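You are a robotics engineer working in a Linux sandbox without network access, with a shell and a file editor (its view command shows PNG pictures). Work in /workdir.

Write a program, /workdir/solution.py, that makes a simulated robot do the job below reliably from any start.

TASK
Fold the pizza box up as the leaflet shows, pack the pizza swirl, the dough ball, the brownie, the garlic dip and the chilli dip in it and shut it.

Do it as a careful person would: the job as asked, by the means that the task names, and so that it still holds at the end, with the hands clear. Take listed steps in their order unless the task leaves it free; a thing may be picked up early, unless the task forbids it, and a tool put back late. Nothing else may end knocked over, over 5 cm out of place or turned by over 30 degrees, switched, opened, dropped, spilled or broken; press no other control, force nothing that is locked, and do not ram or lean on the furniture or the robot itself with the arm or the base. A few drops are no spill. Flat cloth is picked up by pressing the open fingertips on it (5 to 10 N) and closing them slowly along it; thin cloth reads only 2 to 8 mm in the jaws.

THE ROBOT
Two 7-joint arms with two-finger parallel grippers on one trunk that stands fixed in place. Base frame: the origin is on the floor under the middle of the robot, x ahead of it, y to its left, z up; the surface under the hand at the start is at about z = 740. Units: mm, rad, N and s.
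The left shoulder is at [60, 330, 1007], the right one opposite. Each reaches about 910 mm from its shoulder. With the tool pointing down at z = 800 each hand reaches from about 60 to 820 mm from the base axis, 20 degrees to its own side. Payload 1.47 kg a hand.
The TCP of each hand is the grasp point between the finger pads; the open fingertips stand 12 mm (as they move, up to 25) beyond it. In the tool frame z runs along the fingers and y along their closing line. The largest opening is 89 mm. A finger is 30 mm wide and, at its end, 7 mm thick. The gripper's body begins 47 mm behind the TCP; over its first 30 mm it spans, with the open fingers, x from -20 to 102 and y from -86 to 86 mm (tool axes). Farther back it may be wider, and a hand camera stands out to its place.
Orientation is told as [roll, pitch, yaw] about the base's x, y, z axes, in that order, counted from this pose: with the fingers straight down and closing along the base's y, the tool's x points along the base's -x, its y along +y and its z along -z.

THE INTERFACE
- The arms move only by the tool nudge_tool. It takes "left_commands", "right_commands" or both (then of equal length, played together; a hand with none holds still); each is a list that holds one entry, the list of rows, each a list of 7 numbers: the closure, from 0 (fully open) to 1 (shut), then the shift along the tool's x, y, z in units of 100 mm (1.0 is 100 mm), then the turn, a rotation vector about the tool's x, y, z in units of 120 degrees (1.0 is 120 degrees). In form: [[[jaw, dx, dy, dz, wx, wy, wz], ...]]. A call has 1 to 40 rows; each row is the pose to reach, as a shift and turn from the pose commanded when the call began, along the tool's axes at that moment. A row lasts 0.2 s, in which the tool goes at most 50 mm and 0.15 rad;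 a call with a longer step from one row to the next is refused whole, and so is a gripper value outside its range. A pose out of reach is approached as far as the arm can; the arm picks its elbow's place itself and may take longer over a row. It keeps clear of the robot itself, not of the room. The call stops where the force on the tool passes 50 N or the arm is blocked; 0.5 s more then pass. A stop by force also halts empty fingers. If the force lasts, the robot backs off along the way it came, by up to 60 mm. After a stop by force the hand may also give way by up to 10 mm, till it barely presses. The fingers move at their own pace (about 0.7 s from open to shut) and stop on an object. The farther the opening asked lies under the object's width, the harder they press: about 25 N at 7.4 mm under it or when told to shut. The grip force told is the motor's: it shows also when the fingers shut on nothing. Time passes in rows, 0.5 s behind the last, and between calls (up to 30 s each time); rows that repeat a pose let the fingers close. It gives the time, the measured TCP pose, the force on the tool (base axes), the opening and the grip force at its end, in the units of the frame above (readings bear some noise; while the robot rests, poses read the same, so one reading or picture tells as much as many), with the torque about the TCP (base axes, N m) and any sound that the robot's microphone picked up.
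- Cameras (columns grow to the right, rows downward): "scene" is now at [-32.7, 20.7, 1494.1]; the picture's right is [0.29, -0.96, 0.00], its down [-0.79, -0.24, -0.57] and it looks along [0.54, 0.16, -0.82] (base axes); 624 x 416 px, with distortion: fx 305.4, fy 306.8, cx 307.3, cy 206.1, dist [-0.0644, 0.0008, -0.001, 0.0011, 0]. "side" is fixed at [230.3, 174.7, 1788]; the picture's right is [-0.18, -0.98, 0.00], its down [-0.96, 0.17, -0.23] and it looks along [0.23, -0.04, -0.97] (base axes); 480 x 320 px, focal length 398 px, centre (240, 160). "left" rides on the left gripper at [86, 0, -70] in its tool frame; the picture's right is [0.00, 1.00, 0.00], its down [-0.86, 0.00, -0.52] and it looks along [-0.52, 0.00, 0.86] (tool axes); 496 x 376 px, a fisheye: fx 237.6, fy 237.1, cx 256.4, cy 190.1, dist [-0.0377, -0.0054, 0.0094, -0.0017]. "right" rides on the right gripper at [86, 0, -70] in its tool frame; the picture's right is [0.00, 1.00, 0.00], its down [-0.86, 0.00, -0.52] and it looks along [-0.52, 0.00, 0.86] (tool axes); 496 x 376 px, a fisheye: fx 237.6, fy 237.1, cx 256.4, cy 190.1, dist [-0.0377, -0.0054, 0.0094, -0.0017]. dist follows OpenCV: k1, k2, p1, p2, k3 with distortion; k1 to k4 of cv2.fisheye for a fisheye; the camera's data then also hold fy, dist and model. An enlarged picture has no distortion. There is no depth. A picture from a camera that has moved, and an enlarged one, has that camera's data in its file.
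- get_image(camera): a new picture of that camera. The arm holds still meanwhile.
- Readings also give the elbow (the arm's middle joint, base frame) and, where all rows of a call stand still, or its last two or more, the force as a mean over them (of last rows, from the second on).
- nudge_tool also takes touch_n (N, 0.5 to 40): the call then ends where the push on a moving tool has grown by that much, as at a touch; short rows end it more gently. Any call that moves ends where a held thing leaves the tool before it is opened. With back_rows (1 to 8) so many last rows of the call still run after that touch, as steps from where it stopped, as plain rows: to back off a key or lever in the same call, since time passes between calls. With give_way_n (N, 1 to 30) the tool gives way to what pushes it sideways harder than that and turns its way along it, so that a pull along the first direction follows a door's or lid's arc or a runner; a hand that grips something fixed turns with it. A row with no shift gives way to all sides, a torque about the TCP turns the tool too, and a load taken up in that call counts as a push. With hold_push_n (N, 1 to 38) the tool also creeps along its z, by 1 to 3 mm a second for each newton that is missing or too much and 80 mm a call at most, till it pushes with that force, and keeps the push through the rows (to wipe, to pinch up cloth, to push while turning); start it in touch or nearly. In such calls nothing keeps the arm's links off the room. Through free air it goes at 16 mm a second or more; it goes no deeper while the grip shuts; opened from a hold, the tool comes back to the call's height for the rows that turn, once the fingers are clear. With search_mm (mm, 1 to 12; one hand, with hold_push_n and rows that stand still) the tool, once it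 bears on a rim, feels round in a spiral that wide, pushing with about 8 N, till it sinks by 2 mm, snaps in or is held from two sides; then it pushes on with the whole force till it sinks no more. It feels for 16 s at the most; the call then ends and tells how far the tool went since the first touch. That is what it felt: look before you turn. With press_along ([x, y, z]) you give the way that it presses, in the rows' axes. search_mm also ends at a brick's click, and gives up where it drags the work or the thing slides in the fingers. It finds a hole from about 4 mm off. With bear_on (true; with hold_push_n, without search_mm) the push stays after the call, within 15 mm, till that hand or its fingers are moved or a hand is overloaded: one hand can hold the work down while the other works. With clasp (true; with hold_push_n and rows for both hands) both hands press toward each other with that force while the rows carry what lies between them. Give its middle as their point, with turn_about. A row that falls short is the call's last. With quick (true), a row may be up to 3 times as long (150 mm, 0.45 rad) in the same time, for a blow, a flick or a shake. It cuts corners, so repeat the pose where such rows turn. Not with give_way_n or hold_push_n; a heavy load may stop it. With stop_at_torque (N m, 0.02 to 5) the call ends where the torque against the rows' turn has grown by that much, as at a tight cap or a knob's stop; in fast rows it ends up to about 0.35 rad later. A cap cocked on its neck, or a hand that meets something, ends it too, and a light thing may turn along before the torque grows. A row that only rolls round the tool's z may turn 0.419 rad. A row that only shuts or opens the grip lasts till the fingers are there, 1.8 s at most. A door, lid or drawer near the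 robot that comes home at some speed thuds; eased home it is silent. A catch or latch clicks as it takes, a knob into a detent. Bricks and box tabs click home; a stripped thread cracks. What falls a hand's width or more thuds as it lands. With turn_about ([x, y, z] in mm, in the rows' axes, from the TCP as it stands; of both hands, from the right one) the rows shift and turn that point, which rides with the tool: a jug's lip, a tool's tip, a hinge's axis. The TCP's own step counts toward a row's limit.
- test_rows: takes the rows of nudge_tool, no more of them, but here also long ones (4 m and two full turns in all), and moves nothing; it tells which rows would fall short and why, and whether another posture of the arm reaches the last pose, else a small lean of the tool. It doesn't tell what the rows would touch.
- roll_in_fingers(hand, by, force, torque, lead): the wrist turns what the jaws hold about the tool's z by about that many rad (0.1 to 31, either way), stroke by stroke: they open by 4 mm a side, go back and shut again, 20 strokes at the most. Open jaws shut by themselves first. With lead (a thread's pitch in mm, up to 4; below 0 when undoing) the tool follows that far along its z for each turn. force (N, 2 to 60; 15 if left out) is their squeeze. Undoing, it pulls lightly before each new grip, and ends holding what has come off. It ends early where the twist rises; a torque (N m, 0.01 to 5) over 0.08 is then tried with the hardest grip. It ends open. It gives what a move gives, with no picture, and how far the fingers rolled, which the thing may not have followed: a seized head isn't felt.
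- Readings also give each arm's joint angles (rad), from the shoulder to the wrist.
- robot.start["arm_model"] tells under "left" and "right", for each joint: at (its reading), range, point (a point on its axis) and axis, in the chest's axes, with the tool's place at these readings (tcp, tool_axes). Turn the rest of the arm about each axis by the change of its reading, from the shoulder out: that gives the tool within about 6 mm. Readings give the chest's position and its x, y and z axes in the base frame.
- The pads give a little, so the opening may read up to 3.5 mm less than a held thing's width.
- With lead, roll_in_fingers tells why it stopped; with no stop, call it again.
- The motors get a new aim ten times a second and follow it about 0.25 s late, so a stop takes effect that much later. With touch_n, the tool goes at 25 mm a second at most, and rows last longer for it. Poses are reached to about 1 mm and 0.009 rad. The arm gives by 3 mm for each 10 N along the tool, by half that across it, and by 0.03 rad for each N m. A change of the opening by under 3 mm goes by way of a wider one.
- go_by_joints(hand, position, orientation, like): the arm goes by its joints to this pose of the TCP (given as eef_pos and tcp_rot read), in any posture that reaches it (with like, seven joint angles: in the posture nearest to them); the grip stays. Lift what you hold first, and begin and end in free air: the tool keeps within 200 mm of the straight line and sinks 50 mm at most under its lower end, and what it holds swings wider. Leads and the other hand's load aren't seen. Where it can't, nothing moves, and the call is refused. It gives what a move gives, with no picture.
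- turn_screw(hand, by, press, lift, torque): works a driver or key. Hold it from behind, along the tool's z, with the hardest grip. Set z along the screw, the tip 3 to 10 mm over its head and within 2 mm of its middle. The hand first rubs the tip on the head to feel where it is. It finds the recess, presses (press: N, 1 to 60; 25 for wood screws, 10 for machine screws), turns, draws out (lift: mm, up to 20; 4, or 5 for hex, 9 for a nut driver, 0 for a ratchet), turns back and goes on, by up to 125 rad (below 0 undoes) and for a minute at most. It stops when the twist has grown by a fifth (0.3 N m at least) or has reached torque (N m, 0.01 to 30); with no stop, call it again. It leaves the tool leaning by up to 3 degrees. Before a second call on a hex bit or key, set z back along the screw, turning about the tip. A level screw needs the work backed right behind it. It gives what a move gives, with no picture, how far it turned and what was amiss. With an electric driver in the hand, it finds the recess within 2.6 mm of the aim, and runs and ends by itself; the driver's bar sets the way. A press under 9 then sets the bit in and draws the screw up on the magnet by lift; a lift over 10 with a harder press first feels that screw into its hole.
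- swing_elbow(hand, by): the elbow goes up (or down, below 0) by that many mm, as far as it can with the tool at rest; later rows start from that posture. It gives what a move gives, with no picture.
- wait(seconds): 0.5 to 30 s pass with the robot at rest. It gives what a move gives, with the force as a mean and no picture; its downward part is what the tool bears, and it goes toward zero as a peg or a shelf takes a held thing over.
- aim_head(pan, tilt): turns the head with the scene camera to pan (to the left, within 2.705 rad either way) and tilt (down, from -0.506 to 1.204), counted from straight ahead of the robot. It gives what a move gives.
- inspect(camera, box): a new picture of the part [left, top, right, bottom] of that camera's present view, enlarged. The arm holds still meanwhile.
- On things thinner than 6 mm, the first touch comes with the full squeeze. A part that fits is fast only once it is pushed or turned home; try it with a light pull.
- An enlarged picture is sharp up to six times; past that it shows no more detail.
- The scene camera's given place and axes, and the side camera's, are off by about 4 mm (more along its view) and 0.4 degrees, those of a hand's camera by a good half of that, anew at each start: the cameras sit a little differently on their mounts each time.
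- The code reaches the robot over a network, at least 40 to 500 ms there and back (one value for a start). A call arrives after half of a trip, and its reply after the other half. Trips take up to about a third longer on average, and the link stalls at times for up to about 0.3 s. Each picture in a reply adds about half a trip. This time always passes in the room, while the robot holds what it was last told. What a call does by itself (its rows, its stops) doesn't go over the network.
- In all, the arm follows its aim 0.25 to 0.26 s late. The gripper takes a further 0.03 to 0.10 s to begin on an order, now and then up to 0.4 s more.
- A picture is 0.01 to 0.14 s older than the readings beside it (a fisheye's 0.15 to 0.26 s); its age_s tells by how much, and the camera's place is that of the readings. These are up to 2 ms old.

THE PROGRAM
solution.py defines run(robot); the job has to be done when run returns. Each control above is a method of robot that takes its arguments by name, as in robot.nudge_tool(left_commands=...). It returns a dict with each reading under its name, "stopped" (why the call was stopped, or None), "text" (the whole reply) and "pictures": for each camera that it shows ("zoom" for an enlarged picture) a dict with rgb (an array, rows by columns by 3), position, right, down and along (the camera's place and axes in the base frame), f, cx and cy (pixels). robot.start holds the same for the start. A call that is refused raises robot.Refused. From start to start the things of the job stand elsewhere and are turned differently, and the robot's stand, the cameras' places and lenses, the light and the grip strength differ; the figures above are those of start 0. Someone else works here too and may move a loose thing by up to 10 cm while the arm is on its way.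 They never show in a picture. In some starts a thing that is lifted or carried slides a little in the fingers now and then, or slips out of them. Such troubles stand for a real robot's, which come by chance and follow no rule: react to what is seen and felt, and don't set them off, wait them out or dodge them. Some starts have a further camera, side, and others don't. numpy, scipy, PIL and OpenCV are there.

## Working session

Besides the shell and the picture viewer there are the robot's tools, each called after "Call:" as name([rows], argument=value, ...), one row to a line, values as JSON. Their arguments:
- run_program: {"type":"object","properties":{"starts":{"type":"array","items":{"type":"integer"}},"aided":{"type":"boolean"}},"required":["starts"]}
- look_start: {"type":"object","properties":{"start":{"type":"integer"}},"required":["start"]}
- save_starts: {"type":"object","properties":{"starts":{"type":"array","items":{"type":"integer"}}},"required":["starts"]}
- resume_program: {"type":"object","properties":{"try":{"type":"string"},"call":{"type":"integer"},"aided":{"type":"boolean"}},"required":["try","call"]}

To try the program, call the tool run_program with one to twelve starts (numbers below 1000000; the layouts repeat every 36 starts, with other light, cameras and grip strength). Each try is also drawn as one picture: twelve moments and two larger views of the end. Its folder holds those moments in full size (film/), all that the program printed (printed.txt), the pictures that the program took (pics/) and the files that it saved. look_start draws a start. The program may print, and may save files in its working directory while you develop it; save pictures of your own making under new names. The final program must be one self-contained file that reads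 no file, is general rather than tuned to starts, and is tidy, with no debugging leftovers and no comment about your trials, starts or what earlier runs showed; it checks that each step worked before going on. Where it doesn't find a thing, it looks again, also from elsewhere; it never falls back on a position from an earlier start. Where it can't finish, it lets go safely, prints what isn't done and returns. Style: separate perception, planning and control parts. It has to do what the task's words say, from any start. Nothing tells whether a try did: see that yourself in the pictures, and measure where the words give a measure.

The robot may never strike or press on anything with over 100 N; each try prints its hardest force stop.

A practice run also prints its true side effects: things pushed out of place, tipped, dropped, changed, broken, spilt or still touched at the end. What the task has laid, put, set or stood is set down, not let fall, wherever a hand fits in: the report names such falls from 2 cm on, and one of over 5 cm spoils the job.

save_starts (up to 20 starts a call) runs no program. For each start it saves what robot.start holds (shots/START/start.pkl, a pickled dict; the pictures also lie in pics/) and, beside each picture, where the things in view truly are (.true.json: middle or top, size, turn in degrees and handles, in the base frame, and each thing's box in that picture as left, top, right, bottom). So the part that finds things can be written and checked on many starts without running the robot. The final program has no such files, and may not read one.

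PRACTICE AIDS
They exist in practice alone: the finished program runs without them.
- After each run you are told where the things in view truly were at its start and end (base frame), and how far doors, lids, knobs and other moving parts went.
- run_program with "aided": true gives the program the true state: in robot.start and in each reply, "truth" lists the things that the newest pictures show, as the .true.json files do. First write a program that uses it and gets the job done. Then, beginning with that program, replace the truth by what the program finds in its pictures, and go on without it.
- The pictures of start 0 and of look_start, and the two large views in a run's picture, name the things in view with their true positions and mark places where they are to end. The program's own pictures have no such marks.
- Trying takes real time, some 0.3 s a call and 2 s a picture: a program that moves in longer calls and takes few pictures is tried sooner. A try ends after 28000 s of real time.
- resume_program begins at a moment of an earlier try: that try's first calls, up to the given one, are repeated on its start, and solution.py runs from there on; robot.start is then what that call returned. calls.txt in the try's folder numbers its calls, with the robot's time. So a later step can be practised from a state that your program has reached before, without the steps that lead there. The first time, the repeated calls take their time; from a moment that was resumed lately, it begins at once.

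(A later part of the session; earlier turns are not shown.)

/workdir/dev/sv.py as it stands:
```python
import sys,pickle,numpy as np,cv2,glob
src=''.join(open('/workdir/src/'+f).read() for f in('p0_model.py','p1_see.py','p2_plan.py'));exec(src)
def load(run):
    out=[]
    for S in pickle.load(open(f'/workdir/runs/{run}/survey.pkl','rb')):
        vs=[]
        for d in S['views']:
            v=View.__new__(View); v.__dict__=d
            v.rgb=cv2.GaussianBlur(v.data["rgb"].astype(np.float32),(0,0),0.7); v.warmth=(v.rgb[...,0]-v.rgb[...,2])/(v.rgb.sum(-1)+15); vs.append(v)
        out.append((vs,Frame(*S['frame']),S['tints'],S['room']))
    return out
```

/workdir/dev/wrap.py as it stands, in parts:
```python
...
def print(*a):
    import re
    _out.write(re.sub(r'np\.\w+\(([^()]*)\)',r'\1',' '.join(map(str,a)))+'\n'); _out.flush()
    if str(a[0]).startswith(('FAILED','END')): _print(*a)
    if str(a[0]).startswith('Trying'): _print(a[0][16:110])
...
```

View /workdir/runs/074_start93/film.png

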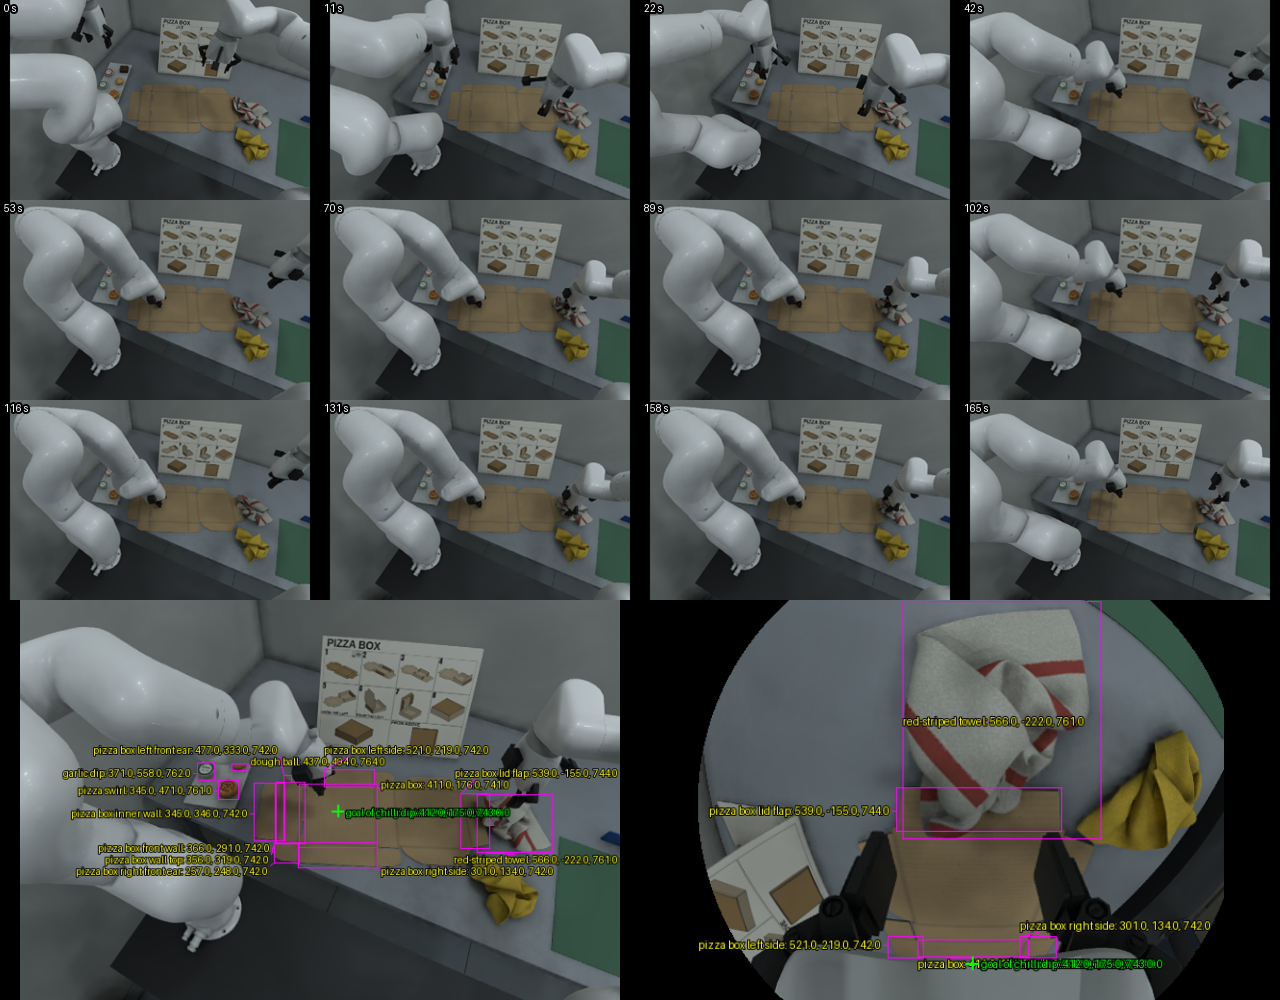

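```bash
cd /workdir; cat /tmp/x.py; ls -d runs/06[5-9]* runs/07[0-2]*; for r in runs/070_start{13,21,27,32,19,26}; do echo "#### $r"; grep -v "look#" $r/out.txt | cut -c1-150 | head -45; done
```

```text
_perform=Job.perform
def perform(self,step,later):
    global ATTEMPTS
    ATTEMPTS=2 if 'cloth' in step.words else 5
    return _perform(self,step,later)
Job.perform=perform
runs/065_start12
runs/066_start12
runs/067_start12
runs/067_start13
runs/067_start15
runs/067_start18
runs/067_start2
runs/067_start21
runs/067_start25
runs/067_start26
runs/067_start28
runs/067_start34
runs/067_start5
runs/067_start7
runs/068_start13
runs/068_start19
runs/068_start21
runs/068_start26
runs/068_start32
runs/068_start34
runs/069_start13
runs/069_start19
runs/069_start21
runs/069_start26
runs/069_start27
runs/069_start32
runs/070_start13
runs/070_start21
runs/070_start26
runs/070_start27
runs/070_start32
runs/071_start13
runs/071_start32
runs/072_start0
runs/072_start1
runs/072_start13
runs/072_start19
runs/072_start21
runs/072_start25
runs/072_start27
runs/072_start3
runs/072_start32
runs/072_start34
runs/072_start4
runs/072_start7
#### runs/070_start13
== 0 find the blank (call 0, t=0, real 0)
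   survey True [413.3  50.5 -13.1] (602.0, 188.0, [260, 13]) {}
== 1 get the cloth off the blank (call 16, t=17, real 50)
   cloths [[array([ 348.5, -344. ]), array([ 313.3, -495.9]), array([ 331.6, -417.1])], [array([ 482.2, -316.5]), array([ 456. , -429.6]), array([ 465
     down [  26.9 -398.4    5.6 -270.2    0.4    0.1   80.5    0. ] [ 1.2 -0.   2.3]
     pinched 7.0 [ 0.9 -1.5  1.5]
Trying again to get the cloth off the blank: stopped in row 3 (left hand): the force on the tool passed its limit at 50 N (the readings are from after
   cloths [[array([ 315.2, -373.7]), array([ 271. , -523.2]), array([ 293.9, -445.7])], [array([ 430.7, -364.1]), array([ 393.5, -489.8]), array([ 409
   !! 46 >hold>hover>travel>mind_elbows right hand out of reach, approached as far as the arm can: row 1
     down [  26.3 -398.7    3.5 -270.2   -0.2   -0.1   80.5    0. ] [-0.4 -0.1  2.5]
     pinched 5.1 [0.4 0.  7.6]
Trying again to get the cloth off the blank: stopped in row 4 (left hand): the force on the tool passed its limit at 50 N (the readings are from after
   cloths [[array([ 296.8, -411.4]), array([ 245.7, -558.7]), array([ 272.3, -482.3])], [array([ 425.1, -395.6]), array([ 387.1, -505.2]), array([ 400
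   !! 72 >hold>hover>travel>mind_elbows right hand out of reach, approached as far as the arm can: row 1
     down [  38.2 -398.5    5.8 -270.    -0.1    0.1   80.1    0. ] [-0.   1.   3.2]
     pinched 8.4 [-0.9  0.5  5.8]
Trying again to get the cloth off the blank: stopped in row 3 (left hand): the force on the tool passed its limit at 50 N (the readings are from after
   cloths [[array([ 272.6, -474.9]), array([ 212.5, -625.2]), array([ 244.8, -544.5])], [array([ 387.4, -478.7]), array([ 335.4, -608.8]), array([ 359
   !! 99 >hold>hover>travel>mind_elbows right hand out of reach, approached as far as the arm can: row 1
     down [  50.4 -405.7    3.5 -269.7   -0.2    0.1   80.     0. ] [-0.1  1.   3.5]
     pinched 7.7 [0.7 0.8 3.8]
Trying again to get the cloth off the blank: stopped in row 5 (left hand): the force on the tool passed its limit at 50 N (the readings are from after
   cloths [[array([ 265.1, -516.3]), array([ 196.3, -656.2]), array([ 232. , -583.6])]]
     down [  57.8 -399.2    6.7 -270.1   -0.1   -0.1   80.6    0. ] [-0.6  0.3  3.5]
     pinched 10.3 [ 0.3 -1.3  3. ]
FAILED call 140 Trouble('stopped in row 4 (left hand): the force on the tool passed its limit at 50 N (the readings are from after the stop); the comm
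#### runs/070_start21
== 0 find the blank (call 0, t=0, real 0)
   survey True [411.3 179.   22.6] (702.0, 240.0, [158]) {}
== 1 get the cloth off the blank (call 16, t=20, real 53)
   cloths [[array([ 570.1, -187.1]), array([ 619.4, -305.5]), array([ 599. , -256.3])]]
     down [   5.5 -400.3    4.1 -270.    -0.     0.2   79.6    0. ] [ 0.7 -0.3  3. ]
     pinched 4.8 [-1.8 -1.8  5.8]
     cloth {'red-striped towel': [585, -271, 754]}
FAILED call 41 PicklingError("Can't pickle <class '<run_path>.Pull'>: import of module '<run_path>' failed") @ snapshot:1894 
#### runs/070_start27
== 0 find the blank (call 0, t=0, real 0)
   survey True [467.9 180.8  25.1] (702.0, 288.0, [131]) {}
== 1 get the cloth off the blank (call 16, t=16, real 49)
   cloths [[array([ 610.2, -193.2]), array([ 665.9, -311.9]), array([ 642. , -261.1])]]
     down [ -28.  -398.7    5.3 -269.9    0.2    0.2   80.6    0. ] [0.9 0.5 2.1]
     pinched 3.6 [-0.4 -1.1  1.4]
     cloth {'red-striped towel': [648, -306, 757]}
FAILED call 41 PicklingError("Can't pickle <class '<run_path>.Pull'>: import of module '<run_path>' failed") @ snapshot:1894 
#### runs/070_start32
== 0 find the blank (call 0, t=0, real 0)
   survey True [482.4 163.1  -3. ] (702.0, 192.0, [14, 463]) {}
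== 1 get the cloth off the blank (call 16, t=16, real 43)
   cloths [[array([ 503.5, -237.5]), array([ 493.5, -428.1]), array([ 499.6, -312.4])], [array([ 341., -205.]), array([ 334.8, -323.2]), array([ 337.1
     down [  42.7 -398.9    7.6 -270.3    0.2   -0.2   80.3    0. ] [-0.8  0.7  3.5]
     pinched 8.6 [ 0.5 -1.5  3.8]
Trying again to get the cloth off the blank: stopped in row 5 (left hand): the force on the tool passed its limit at 50 N (the readings are from after
   cloths [[array([ 480.6, -294.1]), array([ 455.4, -483.3]), array([ 470.7, -368.4])], [array([ 311.3, -232.2]), array([ 297.7, -334.6]), array([ 301
Trying again to get the cloth off the blank: the box has moved
   cloths [[array([ 367.4, -289.1]), array([ 315.8, -472.8]), array([ 347.2, -361.3])]]
Trying again to get the cloth off the blank: the box has moved
   cloths [[array([ 329. , -290.2]), array([ 257., -467.]), array([ 300.7, -359.7])]]
Trying again to get the cloth off the blank: the box has moved
   cloths [[array([ 294.6, -290.4]), array([ 204.1, -458.4]), array([ 259. , -356.4])], [array([ 151.1, -168.8]), array([ 102.1, -259.8]), array([ 115
FAILED call 75 Trouble('the box has moved') @ perform:1431 > park_cloths:1535 > hold:1559 > hover:1492 
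#### runs/070_start19
#### runs/070_start26
== 0 find the blank (call 0, t=0, real 0)
   !! 1 perform>mind_elbows left hand out of reach, approached as far as the arm can: row 1
   survey True [418.  114.3  11. ] (602.0, 188.0, [5, 3, 21]) {}
== 1 get the cloth off the blank (call 17, t=16, real 45)
   cloths [[array([ 515.8, -273.2]), array([ 538.2, -388. ]), array([ 530.1, -346.8])]]
     down [  22.3 -399.7    5.1 -270.1    0.2   -0.    80.3    0. ] [ 0.9 -0.9  3.1]
     pinched 4.1 [-0.8 -0.7  4.4]
     cloth {'red-striped towel': [512, -389, 757], 'yellow cloth': [318, -354, 760]}
FAILED call 43 PicklingError("Can't pickle <class '<run_path>.Pull'>: import of module '<run_path>' failed") @ snapshot:1894 grep: runs/070_start19/out.txt: No such file or directory
```

```bash
cd /workdir; for r in runs/071_start{13,32} runs/072_start{13,21,27,32,19}; do echo "#### $r"; grep -v "look#" $r/out.txt | cut -c1-130 | head -34; done; cat dev/w5.py; ls shots | tr '\n' ' '
```

```text
#### runs/071_start13
== 0 find the blank (call 0, t=0, real 0)
   survey True [413.3  50.5 -13.1] (602.0, 188.0, [253, 26]) {}
== 1 get the cloth off the blank (call 16, t=16, real 41)
   cloths [[array([ 344.4, -343.1]), array([ 316.8, -495.6]), array([ 331. , -416.9])], [array([ 478. , -315.6]), array([ 493.9, -
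     down [  24.9 -397.9    6.5 -269.7    0.1    0.    80.3    0. ] [0.2 0.3 2.2]
     pinched 7.9 [-0.5 -1.5  2.2]
Trying again to get the cloth off the blank: stopped in row 1 (left hand): the force on the tool passed its limit at 50 N (the rea
   cloths [[array([ 294.6, -363.4]), array([ 252.8, -512.7]), array([ 274.4, -435.7])], [array([ 405.6, -359.5]), array([ 402.7, -
   !! 60 >hold>hover>travel>mind_elbows right hand out of reach, approached as far as the arm can: row 1
Trying again to get the cloth off the blank: the box has moved
   cloths [[array([ 241.3, -390.9]), array([ 188.7, -536.7]), array([ 215.9, -461.5])], [array([ 358.3, -384.3]), array([ 348.2, -
   !! 71 >hold>hover>travel>mind_elbows right hand out of reach, approached as far as the arm can: row 1
     down [  47.8 -385.7   13.7 -268.7    0.2   -0.2   79.4    0. ] [-0.   0.3  1. ]
     pinched 5.9 [-3.6 -1.   6.3]
Trying again to get the cloth off the blank: stopped in row 1 (left hand): the force on the tool passed its limit at 50 N (the rea
   !! 138 perform>back_out>mind_elbows right hand out of reach, approached as far as the arm can: row 1
   !! 145 perform>mind_elbows right hand out of reach, approached as far as the arm can: row 1
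   cloths [[array([ 213.5, -421.1]), array([ 157.1, -565.6]), array([ 186.2, -491. ])], [array([ 336.5, -420.4]), array([ 324.8, -
   !! 148 >hold>hover>travel>mind_elbows right hand out of reach, approached as far as the arm can: row 1
     down [  23.2 -399.5   -0.3 -269.8   -0.5   -0.    80.5    0. ] [1.2 1.  4.9]
     pinched 6.9 [-2.3 -0.   8.6]
     pull 1 4 2 6 11 16w 15w 15w 15w 15w 16w 15w 15w 19w 19w 19w 20w 19w 19w 20w 19w 17w 17w 17w 18w 18w 18w 17w 18w 21w 21w 21w 2
     cloth {'yellow cloth': [178, -517, 774], 'red-striped towel': [490, -320, 759]}
     down [ 133.8 -349.5    0.7 -270.1   -0.3    0.1   79.9    0. ] [0.6 0.5 1.7]
     pinched 0.2 [-0.3 -0.3  0.5]
     pull -0 -1 1 0 0 0 0 -1 0 1 -1 0 0 -0 0 -1 0 0.2
     cloth {'yellow cloth': [186, -432, 682], 'red-striped towel': [490, -320, 759]}
END t=618 k1=1 k2=1 k3=-2
#### runs/071_start32
== 0 find the blank (call 0, t=0, real 0)
   survey True [482.4 163.2  -3. ] (704.0, 192.0, [15, 462]) {}
== 1 get the cloth off the blank (call 16, t=15, real 36)
   cloths [[array([ 503.4, -237.4]), array([ 511.4, -428.1]), array([ 506.5, -312.4])], [array([ 340.9, -204.8]), array([ 300.8, -
     down [  42.7 -399.3    7.  -269.8    0.    -0.1   80.     0. ] [1.  1.1 2.4]
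     pinched 8.6 [-1.2 -0.9  1.8]
     pull -1 0 1 2 3 7 8 13w 12w 10 0 1 2 4 7 5 10 12w 12w 11 16w 15w 16w 15w 14w 15w 15w 15w 20w 19w 19w 20w 18w 18w 18w 18w 24w 
Trying again to get the cloth off the blank: stopped in row 2 (left hand): the force on the tool passed its limit at 50 N (the rea
   cloths [[array([ 528.9, -246.5]), array([ 547.5, -436.4]), array([ 536.2, -321.1])], [array([ 348.8, -193. ]), array([ 318.4, -
     down [  41.5 -398.6    5.5 -270.2    0.1   -0.    80.4    0. ] [0.6 0.8 2.5]
     pinched 2.3 [-0.6  0.7 -0.3]
Trying again to get the cloth off the blank: stopped in row 1 (left hand): the force on the tool passed its limit at 50 N (the rea
   cloths [[array([ 528.6, -270.4]), array([ 545.2, -460.5]), array([ 535.2, -345.1])], [array([ 356.6, -219.6]), array([ 326.1, -
     down [  38.6 -398.4    4.6 -269.6   -0.2   -0.4   79.8    0. ] [ 0.4 -1.  -0.4]
     pinched 7.8 [-1.4  1.7  1.5]
Trying again to get the cloth off the blank: stopped in row 1 (left hand): the force on the tool passed its limit at 50 N (the rea
   cloths [[array([ 520.2, -288.6]), array([ 532.2, -479.1]), array([ 524.9, -363.5])], [array([ 356. , -235.3]), array([ 325.7, -
     down [  25.6 -399.7    4.9 -270.1    0.1   -0.3   81.     0. ] [-0.3  0.5  3.8]
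     pinched 7.9 [-0.9 -1.   3. ]
Trying again to get the cloth off the blank: stopped in row 1 (left hand): the force on the tool passed its limit at 50 N (the rea
   cloths [[array([ 534.8, -394.8]), array([ 547.9, -585.2]), array([ 540. , -469.7])], [array([ 397.3, -365.1]), array([ 369.8, -
FAILED call 525 Trouble('the box has moved') @ perform:1439 > park_cloths:1543 > hold:1566 > hover:1500 Ns=1 Ffe=1 Nfe=1 f1=1 f2=1
#### runs/072_start13
== 0 find the blank (call 0, t=0, real 0)
   survey True [413.3  50.5 -13.1] (602.0, 188.0, [259, 26]) {}
== 1 get the cloth off the blank (call 16, t=17, real 61)
   cloths [[array([ 348.5, -344. ]), array([ 313.5, -495. ]), array([ 336.3, -396.9])], [array([ 482.2, -316.5]), array([ 455.1, -
Trying again to get the cloth off the blank: stopped in row 16 (left hand): the force on the tool passed its limit at 50 N (the re
   cloths [[array([ 346. , -342.7]), array([ 311.4, -493.8]), array([ 333.9, -395.6])], [array([ 478.9, -317.8]), array([ 451.5, -
FAILED call 47 Trouble('stopped in row 3 (left hand): the force on the tool passed its limit at 50 N (the readings are from after 
#### runs/072_start21
== 0 find the blank (call 0, t=0, real 0)
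   survey True [411.3 178.9  22.6] (702.0, 236.0, [163]) {}
== 1 get the cloth off the blank (call 16, t=19, real 61)
   cloths [[array([ 570. , -187.2]), array([ 619. , -305.1]), array([ 587.2, -228.4])]]
Trying again to get the cloth off the blank: stopped in row 7 (left hand): the force on the tool passed its limit at 50 N (the rea
   cloths [[array([ 569.4, -185.8]), array([ 618.7, -303.6]), array([ 586.7, -227.1])]]
FAILED call 43 Trouble('stopped in row 7 (left hand): the force on the tool passed its limit at 50 N (the readings are from after 
#### runs/072_start27
== 0 find the blank (call 0, t=0, real 0)
   survey True [467.7 180.9  25.2] (702.0, 288.0, [130]) {}
== 1 get the cloth off the blank (call 16, t=16, real 55)
   cloths [[array([ 610.2, -193. ]), array([ 665.8, -311.5]), array([ 629.6, -234.5])]]
Trying again to get the cloth off the blank: stopped in row 7 (left hand): the force on the tool passed its limit at 50 N (the rea
   cloths [[array([ 609.5, -192.1]), array([ 665.4, -310.5]), array([ 629.1, -233.6])]]
FAILED call 44 Trouble('stopped in row 5 (left hand): the force on the tool passed its limit at 50 N (the readings are from after 
#### runs/072_start32
== 0 find the blank (call 0, t=0, real 0)
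   survey True [482.4 163.2  -3. ] (704.0, 192.0, [15, 463]) {}
== 1 get the cloth off the blank (call 16, t=16, real 61)
   cloths [[array([ 503.6, -237.5]), array([ 493.6, -428.1]), array([ 500.1, -304.2])], [array([ 341.1, -205. ]), array([ 334.7, -
     down [  43.3 -399.1    6.1 -270.2    0.1   -0.    79.3    0. ] [-0.2 -0.1  2.7]
       tug [  42. -399.   25.] [ 2.  1. -1.] 7
       tug [  42. -414.   26.] [ 1.  3. -1.] 7
       tug [  42. -427.   26.] [ 0.  0. -1.] 6
       tug [  42. -440.   26.] [ 2.  4. -1.] 6
       tug [  43. -445.   26.] [ 3.  7. -2.] 6
       tug [  42. -448.   26.] [ 2.  7. -2.] 6
       tug [  43. -449.   26.] [ 3.  7. -2.] 6
       tug [  43. -357.   68.] [ 0. -1. -2.] 6
       tug [  43. -357.  102.] [ 1.  1. -8.] 5
       tug [  43. -358.  116.] [  2.   1. -11.] 5
       tug [  42. -358.  138.] [ 1.  1. -8.] 5
       tug [  43. -358.  157.] [  3.   1. -10.] 5
       tug [  43. -358.  167.] [  2.   1. -16.] 5
       tug [  42. -358.  175.] [  2.   2. -16.] 4
       tug [  42. -358.  175.] [  2.   2. -16.] 4
       tug [  43. -379.  165.] [ 1.  4. -9.] 4
       tug [  43. -389.  159.] [ 1.  2. -9.] 4
       tug [  43. -398.  154.] [ 2.  3. -8.] 4
       tug [  44. -407.  149.] [ 1.  3. -6.] 4
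       tug [  43. -416.  143.] [ 1.  3. -5.] 4
       tug [  44. -422.  139.] [ 1.  4. -5.] 4
       tug [  43. -429.  134.] [ 2.  3. -6.] 4
       tug [  44. -434.  131.] [ 1.  3. -5.] 4
       tug [  44. -440.  127.] [ 1.  6. -5.] 4
       tug [  43. -443.  124.] [ 1.  6. -6.] 4
       tug [  43. -447.  122.] [ 2.  6. -7.] 4
       tug [  44. -450.  120.] [ 2.  6. -6.] 4
       tug [  43. -453.  118.] [ 2.  8. -6.] 4
       tug [  43. -454.  116.] [ 1.  7. -6.] 4
#### runs/072_start19
== 0 find the blank (call 0, t=0, real 0)
   survey True [617.5 191.3  -0.6] (650.0, 292.0, [18]) {}
== 1 get the cloth off the blank (call 16, t=16, real 59)
   cloths [[array([ 631.4, -207.9]), array([ 630.3, -315. ]), array([ 631. , -245.4])]]
     down [  19.1 -399.7    4.6 -270.    -0.1    0.1   79.7    0. ] [ 0.2 -0.2  1.4]
       tug [  19. -400.   25.] [-0.  0.  0.] 3
       tug [  18. -429.   26.] [ 0. -1.  0.] 3
       tug [  18. -459.   26.] [-1.  0. -0.] 3
       tug [  18. -478.   26.] [-1.  0.  1.] 3
       tug [  18. -492.   26.] [-0. -0. -1.] 3
     cloth {'red-striped towel': [592, -321, 756], 'yellow cloth': [418, -304, 760]}
== 2 put the cloth back (call 44, t=94, real 344)
   place -82 [420. 205.  -8.] 12
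Trying again to put the cloth back: stopped in row 35 (right hand): the force on the tool passed its limit at 50 N (the readings a
     down [ 204.9 -505.6    5.1 -265.8    0.3    0.1   79.8    0. ] [-0.4  0.1  3.6]
       tug [ 203. -510.   26.] [-1.  0.  0.] 7
       tug [ 202. -479.   25.] [-0. -1. -0.] 7
       tug [ 200. -459.   26.] [ 0. -0. -1.] 7
     cloth {'red-striped towel': [606, -260, 755], 'yellow cloth': [418, -304, 760]}
   survey True [468.4 207.8  -4.7] (650.0, 292.0, []) {'red-striped towel': [606, -260, 755], 'yellow cloth': [418, -304, 760]}
   cloths []
== 3 fold up the far side (call 88, t=168, real 552)
   resistance 6.1
   angle far side (78, 130)
== 4 fold up the near side (call 122, t=236, real 660)
   resistance 6.2
   angle near side (80, 130)
== 5 fold in the near back ear (call 157, t=296, real 757)
   resistance 2.6
   angle near back ear (-2, 130)
== 6 fold in the far back ear (call 177, t=337, real 830)
   resistance 0.7
   angle far back ear (74, 130)
== 7 fold in the far front ear (call 185, t=360, real 875)
exec(open('/workdir/dev/sv.py').read())
np.set_printoptions(precision=1,suppress=True,linewidth=200)
for run in sys.argv[1:]:
    vs,f,t,room=load(run)[0]
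    r=Room(vs,f,t); print(run,[(len(x),x.mean(0)[:2]) for x in r.on_blank],[[f.from_base(p[:3])[:2] for p in q] for q in cloth_pulls(r,f)])
0 1 10 11 12 13 14 15 16 17 18 19 2 20 21 22 23 24 25 26 27 28 29 3 30 31 32 33 34 35 4 5 6 7 8 9 
```

```bash
cd /workdir; tail -22 runs/070_start21/calls_log.txt | cut -c1-260; tail -12 runs/070_start27/calls_log.txt | cut -c1-260; sed -n '/== 1/,$p' runs/072_start21/calls_log.txt | cut -c1-220 | head -20; cat dev/rect2.py; grep -n "CLOTH_HOLD\|_BY_LEFT = " runs/071_start13/solution.py runs/072_start13/solution.py
```

```text
  look#21 t=38 [411.  178.7  22.6] moved [-0.3 -0.3 -0. ] err [-1.  -0.3  0.6] tilt 0 
22 t=41 perform>park_cloths>hold | L n3 [-0.7 45.3 28. ] y-180 l[ 0. 18.] w0.4 F[ 0.5 -0.8 -0.8] e84,314,1303 
23 t=42 perform>park_cloths>hold>hold_down>touch_down | L n1 [ 0.4 44.7 10.3] y-180 l[-0. 18.] w0.4 F[-0.1 -0.4  0.1] e105,314,1304 
24 t=44 perform>park_cloths>hold>hold_down>touch_down | L n8 [ 0.2 45.7  4.4] y-180 l[-0. 18.] w0.4 F[-0.1 -0.2  0. ] e111,316,1297 
      ! stopped in row 6 (left hand): the force on the tool changed by as much as was asked; the commanded pose now lies on the row's line, as far along as the tool got
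25 t=46 perform>park_cloths>hold>hold_down>press>bear | L n5 [-0.3 45.6  3.5] y-180 l[-1. 18.] w0.4 F[1.7 1.7 9.4] e113,310,1296 
26 t=48 perform>park_cloths>hold>hold_down>press>bear | L n5 [-0.3 45.6  3.2] y-180 l[-1. 19.] w0.4 F[ 1.3 -1.7 21.6] e113,313,1299 
27 t=50 perform>park_cloths>hold>hold_down>press>bear | L n4 [-0.3 45.6  3.1] y-180 l[-1. 19.] w0.4 F[ 0.3  0.1 24.8] e113,313,1299 
28 t=54 perform>park_cloths>draw_cloth>travel | L(still) n0 [-0.3 45.6  3.1] y-180 l[-1. 19.] w0.4 F[-1.   1.1 24.9] e113,313,1299 | R n16 [   6.4 -400.2   60.2] y-270 l[-0.  0.] w79.6 F[-0.  -0.1 -0.1] e204,-260,1255 
29 t=58 perform>park_cloths>draw_cloth | L(still) n0 [-0.4 45.8  4. ] y-180 l[-1. 19.] w0.4 F[-1.   0.8  4.3] e111,311,1299 | R n16 [   6.8 -401.     3.9] y-270 l[0. 0.] w79.6 F[-0.3  0.2  3.7] e234,-251,1234 
      ! stopped in row 16 (right hand): the force on the tool changed by as much as was asked; the commanded pose now lies on the row's line, as far along as the tool got
30 t=60 perform>park_cloths>draw_cloth>press>bear | L n5 [-0.4 45.8  3.5] y-180 l[-1. 19.] w0.4 F[-0.2 -0.2 11.1] e116,311,1296 
31 t=62 perform>park_cloths>draw_cloth>press>bear | L n5 [-0.5 46.   3.3] y-180 l[-1. 19.] w0.4 F[ 0.3  1.2 23.6] e116,311,1296 
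32 t=67 perform>park_cloths>draw_cloth | L(still) n0 [-0.5 46.   3.3] y-180 l[-1. 19.] w0.4 F[ 1.2 -0.5 22.9] e116,311,1296 | R n13 [   8.4 -401.4    7.8] y-270 l[-0. -0.] w4.8 F[-1.8 -1.8  5.8] e228,-252,1238 
33 t=68 perform>park_cloths>draw_cloth | L(still) n0 [-0.5 46.   3.3] y-180 l[-1. 19.] w0.4 F[ 0.8  0.7 23. ] e116,311,1296 | R n3 [   9.2 -399.8   27. ] y-270 l[-0. -0.] w4.5 F[-0.5  0.  -0.6] e222,-257,1244 
34 t=70 perform>park_cloths>draw_cloth | L(still) n0 [-0.5 46.   3.3] y-180 l[-1. 19.] w0.4 F[ 1.1  0.7 24.2] e116,311,1296 | R n4 [   5.7 -431.2   25.9] y-270 l[-0. -0.] w4.5 F[ 0.7  0.5 -0.8] e225,-264,1242 
35 t=72 perform>park_cloths>draw_cloth | L(still) n0 [-0.5 46.   3.3] y-180 l[-1. 19.] w0.4 F[ 1.3  0.3 23.8] e116,311,1296 | R n4 [   5.4 -462.6   26.2] y-270 l[-0. -0.] w4.5 F[-0.7  0.5 -0.6] e232,-269,1243 
36 t=73 perform>park_cloths>draw_cloth | L(still) n0 [-0.5 46.   3.3] y-180 l[-1. 19.] w0.4 F[-0.1 -0.1 24.1] e116,311,1296 | R n4 [   6.  -493.4   26.4] y-270 l[-0. -0.] w4.5 F[ 0.1  2.3 -0.2] e242,-283,1239 
37 t=75 perform>park_cloths>draw_cloth | L(still) n0 [-0.6 46.   3.3] y-180 l[-1. 19.] w0.4 F[ 0.9 -0.1 23.6] e116,311,1296 | R n4 [   6.8 -524.1   25.2] y-270 l[-0. -0.] w4.5 F[ 0.7  3.7 -0.3] e251,-287,1229 
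38 t=80 perform>park_cloths>draw_cloth | L(still) n0 [-0.7 45.9  3.3] y-180 l[-1. 19.] w0.4 F[ 1.3 -0.3 22.2] e116,311,1296 | R n16 [   4.7 -527.4  110.1] y-270 l[-0. -0.] w49.6 F[-0.8  0.2 -0.3] e216,-295,1256 
40 t=82 perform>park_cloths>release>let_go | L n5 [ 0.3 46.9 13.2] y-180 l[-1. 19.] w0.4 F[-0.1 -0.3 -0.1] e101,314,1300 
41 t=84 perform>park_cloths>release | L n3 [ 0.3 45.4 96.1] y-180 l[-1. 19.] w0.4 F[ 0.4 -0.3  0. ] e4,315,1300 
      ! stopped in row 16 (right hand): the force on the tool changed by as much as was asked; the commanded pose now lies on the row's line, as far along as the tool got
30 t=50 perform>park_cloths>draw_cloth>press>bear | L n5 [-0.3 45.6  3.5] y-180 l[-1. 19.] w0.1 F[-1.  -1.3 11.9] e149,314,1292 
31 t=52 perform>park_cloths>draw_cloth>press>bear | L n5 [-0.3 45.6  3.3] y-180 l[-1. 20.] w0.1 F[ 1.  -0.7 25.1] e149,314,1292 
32 t=56 perform>park_cloths>draw_cloth | L(still) n0 [-0.3 45.6  3.3] y-180 l[-1. 20.] w0.1 F[ 1.5  0.8 23.2] e149,314,1292 | R n13 [ -27.8 -398.3    6.6] y-270 l[-0.  0.] w3.6 F[-0.4 -1.1  1.4] e251,-240,1215 
33 t=57 perform>park_cloths>draw_cloth | L(still) n0 [-0.3 45.7  3.3] y-180 l[-1. 20.] w0.1 F[ 0.7  1.  23.7] e149,314,1292 | R n3 [ -29.3 -397.9   26.2] y-270 l[-0. -0.] w3.6 F[-0.5  1.  -0.3] e238,-243,1229 
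34 t=59 perform>park_cloths>draw_cloth | L(still) n0 [-0.3 45.6  3.3] y-180 l[-1. 20.] w0.1 F[ 0.1 -0.4 23.1] e149,314,1292 | R n4 [ -29.7 -430.9   26. ] y-270 l[-0. -0.] w3.6 F[-1.1  0.8 -1. ] e252,-250,1222 
35 t=60 perform>park_cloths>draw_cloth | L(still) n0 [-0.3 45.7  3.3] y-180 l[-1. 20.] w0.1 F[ 0.5  0.5 23.8] e149,314,1292 | R n4 [ -29.5 -462.7   25.9] y-270 l[-0. -0.] w3.6 F[-0.8  0.9 -0.7] e258,-262,1215 
36 t=62 perform>park_cloths>draw_cloth | L(still) n0 [-0.3 45.6  3.3] y-180 l[-1. 20.] w0.1 F[ 0.1 -0.7 24.5] e149,314,1292 | R n4 [ -28.5 -496.8   25.1] y-270 l[ 0. -0.] w3.6 F[0.2 2.3 0.4] e273,-269,1208 
37 t=63 perform>park_cloths>draw_cloth | L(still) n0 [-1.2 44.4  3.2] y-180 l[-1. 20.] w0.1 F[-0.2 -0.4 22.9] e149,314,1292 | R n4 [ -29.2 -530.9   25.8] y-270 l[ 0. -0.] w3.6 F[-0.3  0.1 -0.6] e283,-282,1200 
38 t=68 perform>park_cloths>draw_cloth | L(still) n0 [-1.2 44.4  3.2] y-180 l[-1. 20.] w0.1 F[-0.1 -1.4 24.4] e149,314,1292 | R n16 [ -28.9 -530.9  110.7] y-270 l[ 0. -0.] w49.8 F[0.7 0.8 1.1] e256,-287,1224 
40 t=70 perform>park_cloths>release>let_go | L n5 [-0.3 44.7 12. ] y-180 l[-1. 19.] w0.1 F[-0.7  0.8  0.8] e139,314,1295 
41 t=71 perform>park_cloths>release | L n3 [ 1.  45.3 95.2] y-180 l[-1. 19.] w0.1 F[-1.   0.8  0.5] e67,322,1302 
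== 1 get the cloth off the blank
17 t=31 perform>perform>park_cloths>hold>travel | R n19 [  -0.1 -430.7  189.9] y-180 l[  0. -10.] w0.0 F[ 0.2 -0.1  1.3] e177,-306,1277 
18 t=36 perform>perform>park_cloths>hold>hover>travel | L n22 [  -0.6 -180.7  123.6] y-180 l[ 0. 30.] w0.1 F[-0.6 -0.7 -0.7] e127,298,1291 
  look#21 t=36 [411.  178.4  22.6] moved [-0.3 -0.6  0. ] err [-1.  -0.6  0.6] tilt 0 
22 t=42 perform>perform>park_cloths>hold | L n16 [   1.  -244.6   16.5] y-180 l[ 0. 30.] w0.1 F[ 0.1  1.2 -0.2] e229,255,1237 
23 t=44 perform>perform>park_cloths>hold>hold_down>touch_down | L n1 [   0.2 -244.5   11.9] y-180 l[ 0. 30.] w0.1 F[0.  0.5 0.2] e235,255,1234 
24 t=45 perform>perform>park_cloths>hold>hold_down>touch_down | L n8 [   0.3 -244.7    6. ] y-180 l[ 0. 30.] w0.1 F[-0.4  0.6  1.1] e240,254,1226 k3=1
      ! stopped in row 5 (left hand): the force on the tool changed by as much as was asked; the commanded pose now lies on the row's line, as far along as the tool got
25 t=48 perform>perform>park_cloths>hold>hold_down>press>bear | L n7 [  -0.7 -241.5    5.6] y-180 l[-0. 31.] w0.1 F[0.3 0.5 3.6] e248,267,1229 k3=2 Fw=1 Nw=1
      ! stopped in row 7 (left hand): the force on the tool passed its limit at 50 N (the readings are from after the stop); the commanded pose is now the measured one
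26 t=49 perform>perform>back_out>release>travel | L(still) n0 [  -0.6 -241.1    5.2] y-180 l[-0. 31.] w0.1 F[-0.1  1.6  3.5] e248,267,1229 | R n3 [  -0.9 -430.   189.6] y-180 l[ -0. -10.] w0.0 F[-0.1 -0.1  0.3] e178,-306
27 t=51 perform>perform>back_out>release>let_go | L n3 [   0.8 -241.6   15.5] y-180 l[-0. 31.] w0.1 F[0.4 0.6 0. ] e238,262,1236 k3=2 Fw=1 Nw=1
28 t=57 perform>perform>back_out>release | L n26 [   0.2 -177.9  125.1] y-180 l[ 0. 30.] w0.1 F[-0.7  0.7 -0.6] e122,295,1296 k3=2 Fw=1 Nw=1
  look#31 t=57 [409.8 179.9  22.7] moved [-1.2  1.5  0.1] err [-1.2 -0.1 -0.3] tilt 0 k3=2 Fw=1 Nw=1
32 t=60 perform>perform>park_cloths>hold>travel | R n3 [  -0.3 -431.   189.4] y-180 l[  0. -10.] w0.0 F[-0.4 -0.3  0.3] e179,-305,1277 k3=2 Fw=1 Nw=1
33 t=62 perform>perform>park_cloths>hold>hover>travel | L n3 [   0.3 -179.9  123. ] y-180 l[ 0. 30.] w0.1 F[-0.5 -0.1  0.7] e124,295,1294 k3=2 Fw=1 Nw=1
  look#36 t=62 [409.7 179.9  22.7] moved [-0.1 -0.  -0. ] err [-1.3 -0.1 -0.3] tilt 0 k3=2 Fw=1 Nw=1
37 t=68 perform>perform>park_cloths>hold | L n16 [  -0.2 -244.7   15. ] y-180 l[ 0. 30.] w0.1 F[ 0.1 -0.  -0.6] e235,258,1237 k3=2 Fw=1 Nw=1
38 t=69 perform>perform>park_cloths>hold>hold_down>touch_down | L n1 [  -0.4 -245.6   10.2] y-180 l[ 0. 30.] w0.1 F[-0.5  0.1 -0.7] e238,255,1234 k3=2 Fw=1 Nw=1
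39 t=71 perform>perform>park_cloths>hold>hold_down>touch_down | L n8 [  -0.3 -245.2    6.4] y-180 l[ 0. 30.] w0.1 F[-0.3 -1.1  1.6] e239,256,1232 k3=2 Fw=1 Nw=1
import sys,pickle,numpy as np,cv2
src=''.join(open('/workdir/src/'+f).read() for f in('p0_model.py','p1_see.py','p2_plan.py'));exec(src)
import zlib
def rect(run,step=1):
    st=pickle.loads(zlib.decompress(open(f'/workdir/runs/{run}/state_{step}.bin','rb').read()))
    return st
tiles=[]
for run in sys.argv[1:]:
    st=rect(run); s=run.split('start')[1]
    start=pickle.load(open(f'/workdir/shots/{s}/start.pkl','rb'))
    arms={h:ArmModel(start,h) for h in HANDS}
    v=View('scene',start['pictures']['scene'],start,arms,{'scene':np.zeros(6)})
    xs,ys=np.arange(900,150,-2.0),np.arange(760,-520,-2.0)
    g=table_grid(xs,ys,5)
    im=np.clip(v.sample(v.rgb,v.project(g))*1.5,0,255).astype(np.uint8)[...,::-1].copy()
    r=Room.__new__(Room); r.__dict__=st['room']
    m=(r.clearance(g)<=0).astype(np.uint8)
    cs,_=cv2.findContours(m,cv2.RETR_LIST,cv2.CHAIN_APPROX_NONE); cv2.drawContours(im,cs,-1,(0,0,255),1)
    f=Frame(*st['frame'])
    for p in PANELS.values():
        q=f.to_base(np.c_[p.outline,np.zeros(len(p.outline))]); cv2.polylines(im,[np.c_[(760-q[:,1])/2,(900-q[:,0])/2].round().astype(np.int32)],True,(0,255,0),1)
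    cv2.line(im,(int((760-r.wall)/2),0),(int((760-r.wall)/2),400),(255,0,0),1)
    cv2.putText(im,run,(5,15),0,.5,(255,255,255)); tiles.append(im)
while len(tiles)%2: tiles.append(tiles[0]*0)
cv2.imwrite('/workdir/v.png',np.vstack([np.hstack(tiles[i:i+2]) for i in range(0,len(tiles),2)]))
runs/071_start13/solution.py:723:BLANK_BY_LEFT = Hold("left", pose((0, 45, CARD), -180, (0, 12)), 36, CLEAR_OF_LID)
runs/071_start13/solution.py:725:FLOOR_BY_LEFT = Hold("left", pose((45, -50, CARD), -180, (18, 0)), 32, pose((-135, -50, 100), -90, opening=40))
runs/071_start13/solution.py:727:TRAY_BY_LEFT = Hold("left", pose((0, 45, CARD), -180, (0, 18)), 24, pose((-60, -200, 130), -90))
runs/071_start13/solution.py:728:LID_BY_LEFT = Hold("left", pose((0, -245, CARD), -180, (0, 30)), 35, CLEAR_OF_LID)
runs/072_start13/solution.py:724:FLOOR_BY_LEFT = Hold("left", pose((45, -50, CARD), -180, (18, 0)), 32, pose((-135, -50, 100), -90, opening=40))
runs/072_start13/solution.py:726:TRAY_BY_LEFT = Hold("left", pose((0, 45, CARD), -180, (0, 18)), 24, pose((-60, -200, 130), -90))
runs/072_start13/solution.py:727:LID_BY_LEFT = Hold("left", pose((0, -245, CARD), -180, (0, 30)), 35, CLEAR_OF_LID)
```

```bash
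cd /workdir; python dev/rect2.py 072_start13 072_start21 072_start27 072_start32; python - <<'E'
import pickle,zlib,numpy as np
np.set_printoptions(precision=0,suppress=True)
for s in (13,21,27,32):
    st=pickle.loads(zlib.decompress(open(f'/workdir/runs/072_start{s}/state_1.bin','rb').read()))
    print(s,st['n'],st['frame'],[(len(o),o.min(0)[:2],o.max(0)[:2],o.mean(0)[:2]) for o in st['room']['on_blank']])
E
```

```text
13 16 (np.float64(413.3084256150182), np.float64(50.52968717002885), np.float64(-13.051383533556656)) [(259, array([ -26., -377.]), array([  64., -319.]), array([  25., -351.])), (26, array([ 106., -314.]), array([ 130., -297.]), array([ 118., -306.]))]
21 16 (np.float64(411.3132213713486), np.float64(178.9314197844023), np.float64(22.57598989113305)) [(163, array([ -55., -377.]), array([  56., -346.]), array([   6., -364.]))]
27 16 (np.float64(467.7063850853112), np.float64(180.91304503614776), np.float64(25.155515618250206)) [(130, array([ -76., -377.]), array([  18., -343.]), array([ -31., -363.]))]
32 16 (np.float64(482.44933124666613), np.float64(163.16455287877173), np.float64(-2.9897918247267747)) [(15, array([ -85., -359.]), array([ -72., -328.]), array([ -76., -341.])), (463, array([ -17., -377.]), array([  94., -283.]), array([  41., -334.]))]
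```

View /workdir/v.png

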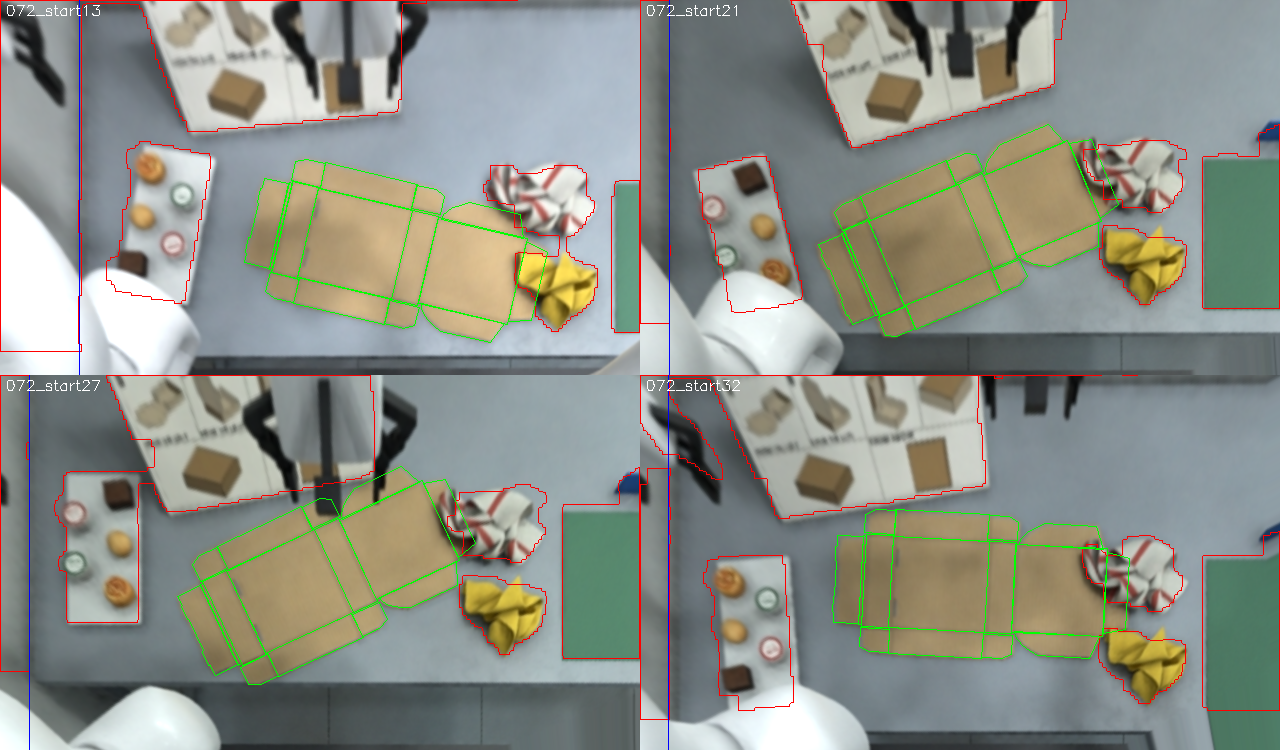

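```bash
cd /workdir; grep -v "look#" runs/072_start32/out.txt | cut -c1-130 | tail -n +35; grep "tug" runs/072_start32/calls_log.txt | sed 's/.*| R n/R/' | sed 's/y-27.*w/ /; s/ e[0-9,-]* / /' | cut -c1-120 | head -32; ls runs/072_start32 runs/071_start32
```

```text
       tug [  40. -359.   62.] [ 0. -0. -0.] 4
       tug [  39. -359.  115.] [-0. -0. -0.] 4
       tug [  41. -358.  160.] [-1.  1. -5.] 4
       tug [  41. -358.  172.] [  2.   2. -12.] 4
       tug [  41. -358.  175.] [  2.   1. -15.] 4
       tug [  41. -358.  176.] [  2.   2. -15.] 4
Trying again to get the cloth off the blank: the cloth is caught on the card
   cloths [[array([ 502.4, -233.8]), array([ 489.6, -424.2]), array([ 497.9, -300.5])], [array([ 340.3, -198.9]), array([ 332.2, -
     down [  42.6 -399.2    5.1 -269.9    0.3    0.2   80.4    0. ] [ 0.6 -0.2  3.1]
       tug [  43. -399.   27.] [-1. -0.  0.] 4
       tug [  42. -417.   26.] [-0.  5. -2.] 4
       tug [  42. -419.   26.] [-1.  7. -3.] 4
       tug [  42. -419.   26.] [-1.  8. -2.] 4
       tug [  42. -358.   68.] [ 1. -0. -3.] 4
       tug [  41. -359.   88.] [  3.   2. -15.] 4
       tug [  40. -358.   91.] [  3.   1. -16.] 4
       tug [  41. -358.  110.] [ 0.  2. -9.] 4
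       tug [  41. -359.  116.] [  1.   3. -16.] 4
       tug [  40. -359.  118.] [  2.   3. -17.] 4
       tug [  41. -359.  118.] [  1.   2. -18.] 4
       tug [  41. -359.  118.] [  1.   2. -18.] 4
       tug [  42. -390.  113.] [ 0. -1.  0.] 2
       tug [  42. -417.  101.] [ 0. -0. -1.] 2
       tug [  42. -445.   89.] [-0.  1. -0.] 2
       tug [  42. -472.   77.] [ 1.  1. -2.] 2
       tug [  42. -487.   70.] [ 1.  3. -1.] 2
       tug [  42. -497.   65.] [ 0.  5. -2.] 2
       tug [  42. -504.   61.] [ 1.  6. -4.] 2
       tug [  42. -508.   59.] [ 1.  7. -3.] 2
       tug [  42. -513.   58.] [ 1.  8. -2.] 2
       tug [  42. -515.   56.] [ 1.  8. -3.] 2
       tug [  42. -515.   56.] [ 2.  9. -3.] 2
       tug [  43. -358.   69.] [-0. -1. -0.] 2
       tug [  43. -358.  123.] [-1.  0. -0.] 2
       tug [  42. -359.  158.] [ 0. -0. -7.] 2
       tug [  44. -359.  170.] [-0. -0. -6.] 2
       tug [  43. -359.  182.] [ 1. -0. -9.] 2
       tug [  42. -359.  186.] [  1.   1. -12.] 2
       tug [  42. -359.  188.] [  1.   0. -14.] 2
       tug [  42. -359.  189.] [  1.   0. -14.] 2
FAILED call 118 Trouble('the cloth is caught on the card') @ perform:1946 > perform:1450 > park_cloths:1555 > draw_cloth:1317 Fbe=
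R9 [  42.2 -414.1   26.1]  7.1 F[ 0.9  2.8 -1.3] k3=2
R9 [  41.9 -427.5   26. ]  5.6 F[ 0.4  0.  -0.7] k3=2
R9 [  42.3 -440.4   26.1]  5.6 F[ 2.1  4.3 -1. ] k3=2
R9 [  42.9 -445.4   26.2]  5.6 F[ 2.7  7.1 -1.5] k3=3
R9 [  42.5 -448.    26.3]  5.6 F[ 1.8  7.  -1.9] k3=3
R9 [  42.5 -449.3   26.1]  5.6 F[ 2.8  7.5 -2.3] k3=3
R9 [  43.  -357.4  102.2]  5.4 F[ 1.3  0.6 -8.2] k3=17
R6 [  42.8 -357.7  116.2]  5.4 F[  2.5   0.9 -10.9] k3=27
R5 [  42.5 -357.8  137.8]  4.9 F[ 1.4  0.6 -8.1] k3=25
R4 [  43.  -358.1  156.6]  4.9 F[ 2.7  1.3 -9.9] k3=27
R3 [  42.6 -358.4  166.6]  4.9 F[  1.9   1.2 -16. ] k2=1 k3=35
R3 [  42.1 -357.7  175.2]  3.5 F[  2.4   1.7 -15.9] k2=1 k3=34
R9 [  43.5 -379.4  165.3]  3.5 F[ 1.2  3.6 -9.2] k3=27
R9 [  43.5 -389.2  159.2]  3.5 F[ 0.7  1.7 -8.6] k3=24
R9 [  43.2 -398.1  154.2]  3.5 F[ 1.6  2.8 -7.5] k3=22
R9 [  44.1 -407.2  148.9]  3.5 F[ 1.3  3.  -6.4] k3=21
R9 [  43.4 -415.7  143.4]  3.5 F[ 1.3  2.8 -5. ] k3=19
R9 [  43.7 -421.9  138.8]  3.5 F[ 0.6  3.9 -5.3] k3=19
R9 [  43.3 -428.8  134.2]  3.5 F[ 1.6  3.5 -6.4] k3=18
R9 [  43.9 -434.2  130.5]  3.5 F[ 1.4  3.2 -5.3] k3=18
R9 [  43.9 -439.6  126.8]  3.5 F[ 1.3  5.6 -4.7] k3=18
R9 [  43.4 -443.4  124.2]  3.5 F[ 0.7  5.6 -5.6] k3=18
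R9 [  43.3 -446.6  121.8]  3.5 F[ 2.1  6.4 -6.6] k3=18
R9 [  43.5 -449.9  119.6]  3.5 F[ 1.6  6.2 -6.4] k3=18
R9 [  43.4 -452.6  117.8]  3.5 F[ 2.   7.5 -5.9] k3=18
R9 [  42.9 -454.2  116.1]  3.5 F[ 0.7  7.2 -6.3] k3=18
R9 [  39.5 -358.7  115.4]  3.5 F[-0.2 -0.2 -0.1] k2=1 k3=9
R9 [  40.8 -358.3  160.3]  3.5 F[-1.2  0.6 -5. ] k2=1 k3=18
R6 [  41.2 -358.4  171.5]  3.5 F[  2.2   1.8 -11.8] k2=1 k3=28
R5 [  40.9 -358.4  174.9]  3.5 F[  1.9   1.2 -15.1] k2=1 k3=31
R5 [  40.9 -358.3  176. ]  3.5 F[  2.    2.1 -15.2] k2=1 k3=32
R9 [  42.2 -416.5   25.7]  4.0 F[-0.2  5.4 -1.6] Fbe=1 k2=2 k3=3
runs/071_start32:
calls.txt
calls_log.txt
film.png
looks.pkl
out.txt
printed.txt
solution.py
state_0.bin
state_1.bin
survey.pkl

runs/072_start32:
calls.txt
calls_log.txt
film.png
looks.pkl
out.txt
printed.txt
solution.py
state_0.bin
state_1.bin
survey.pkl
```

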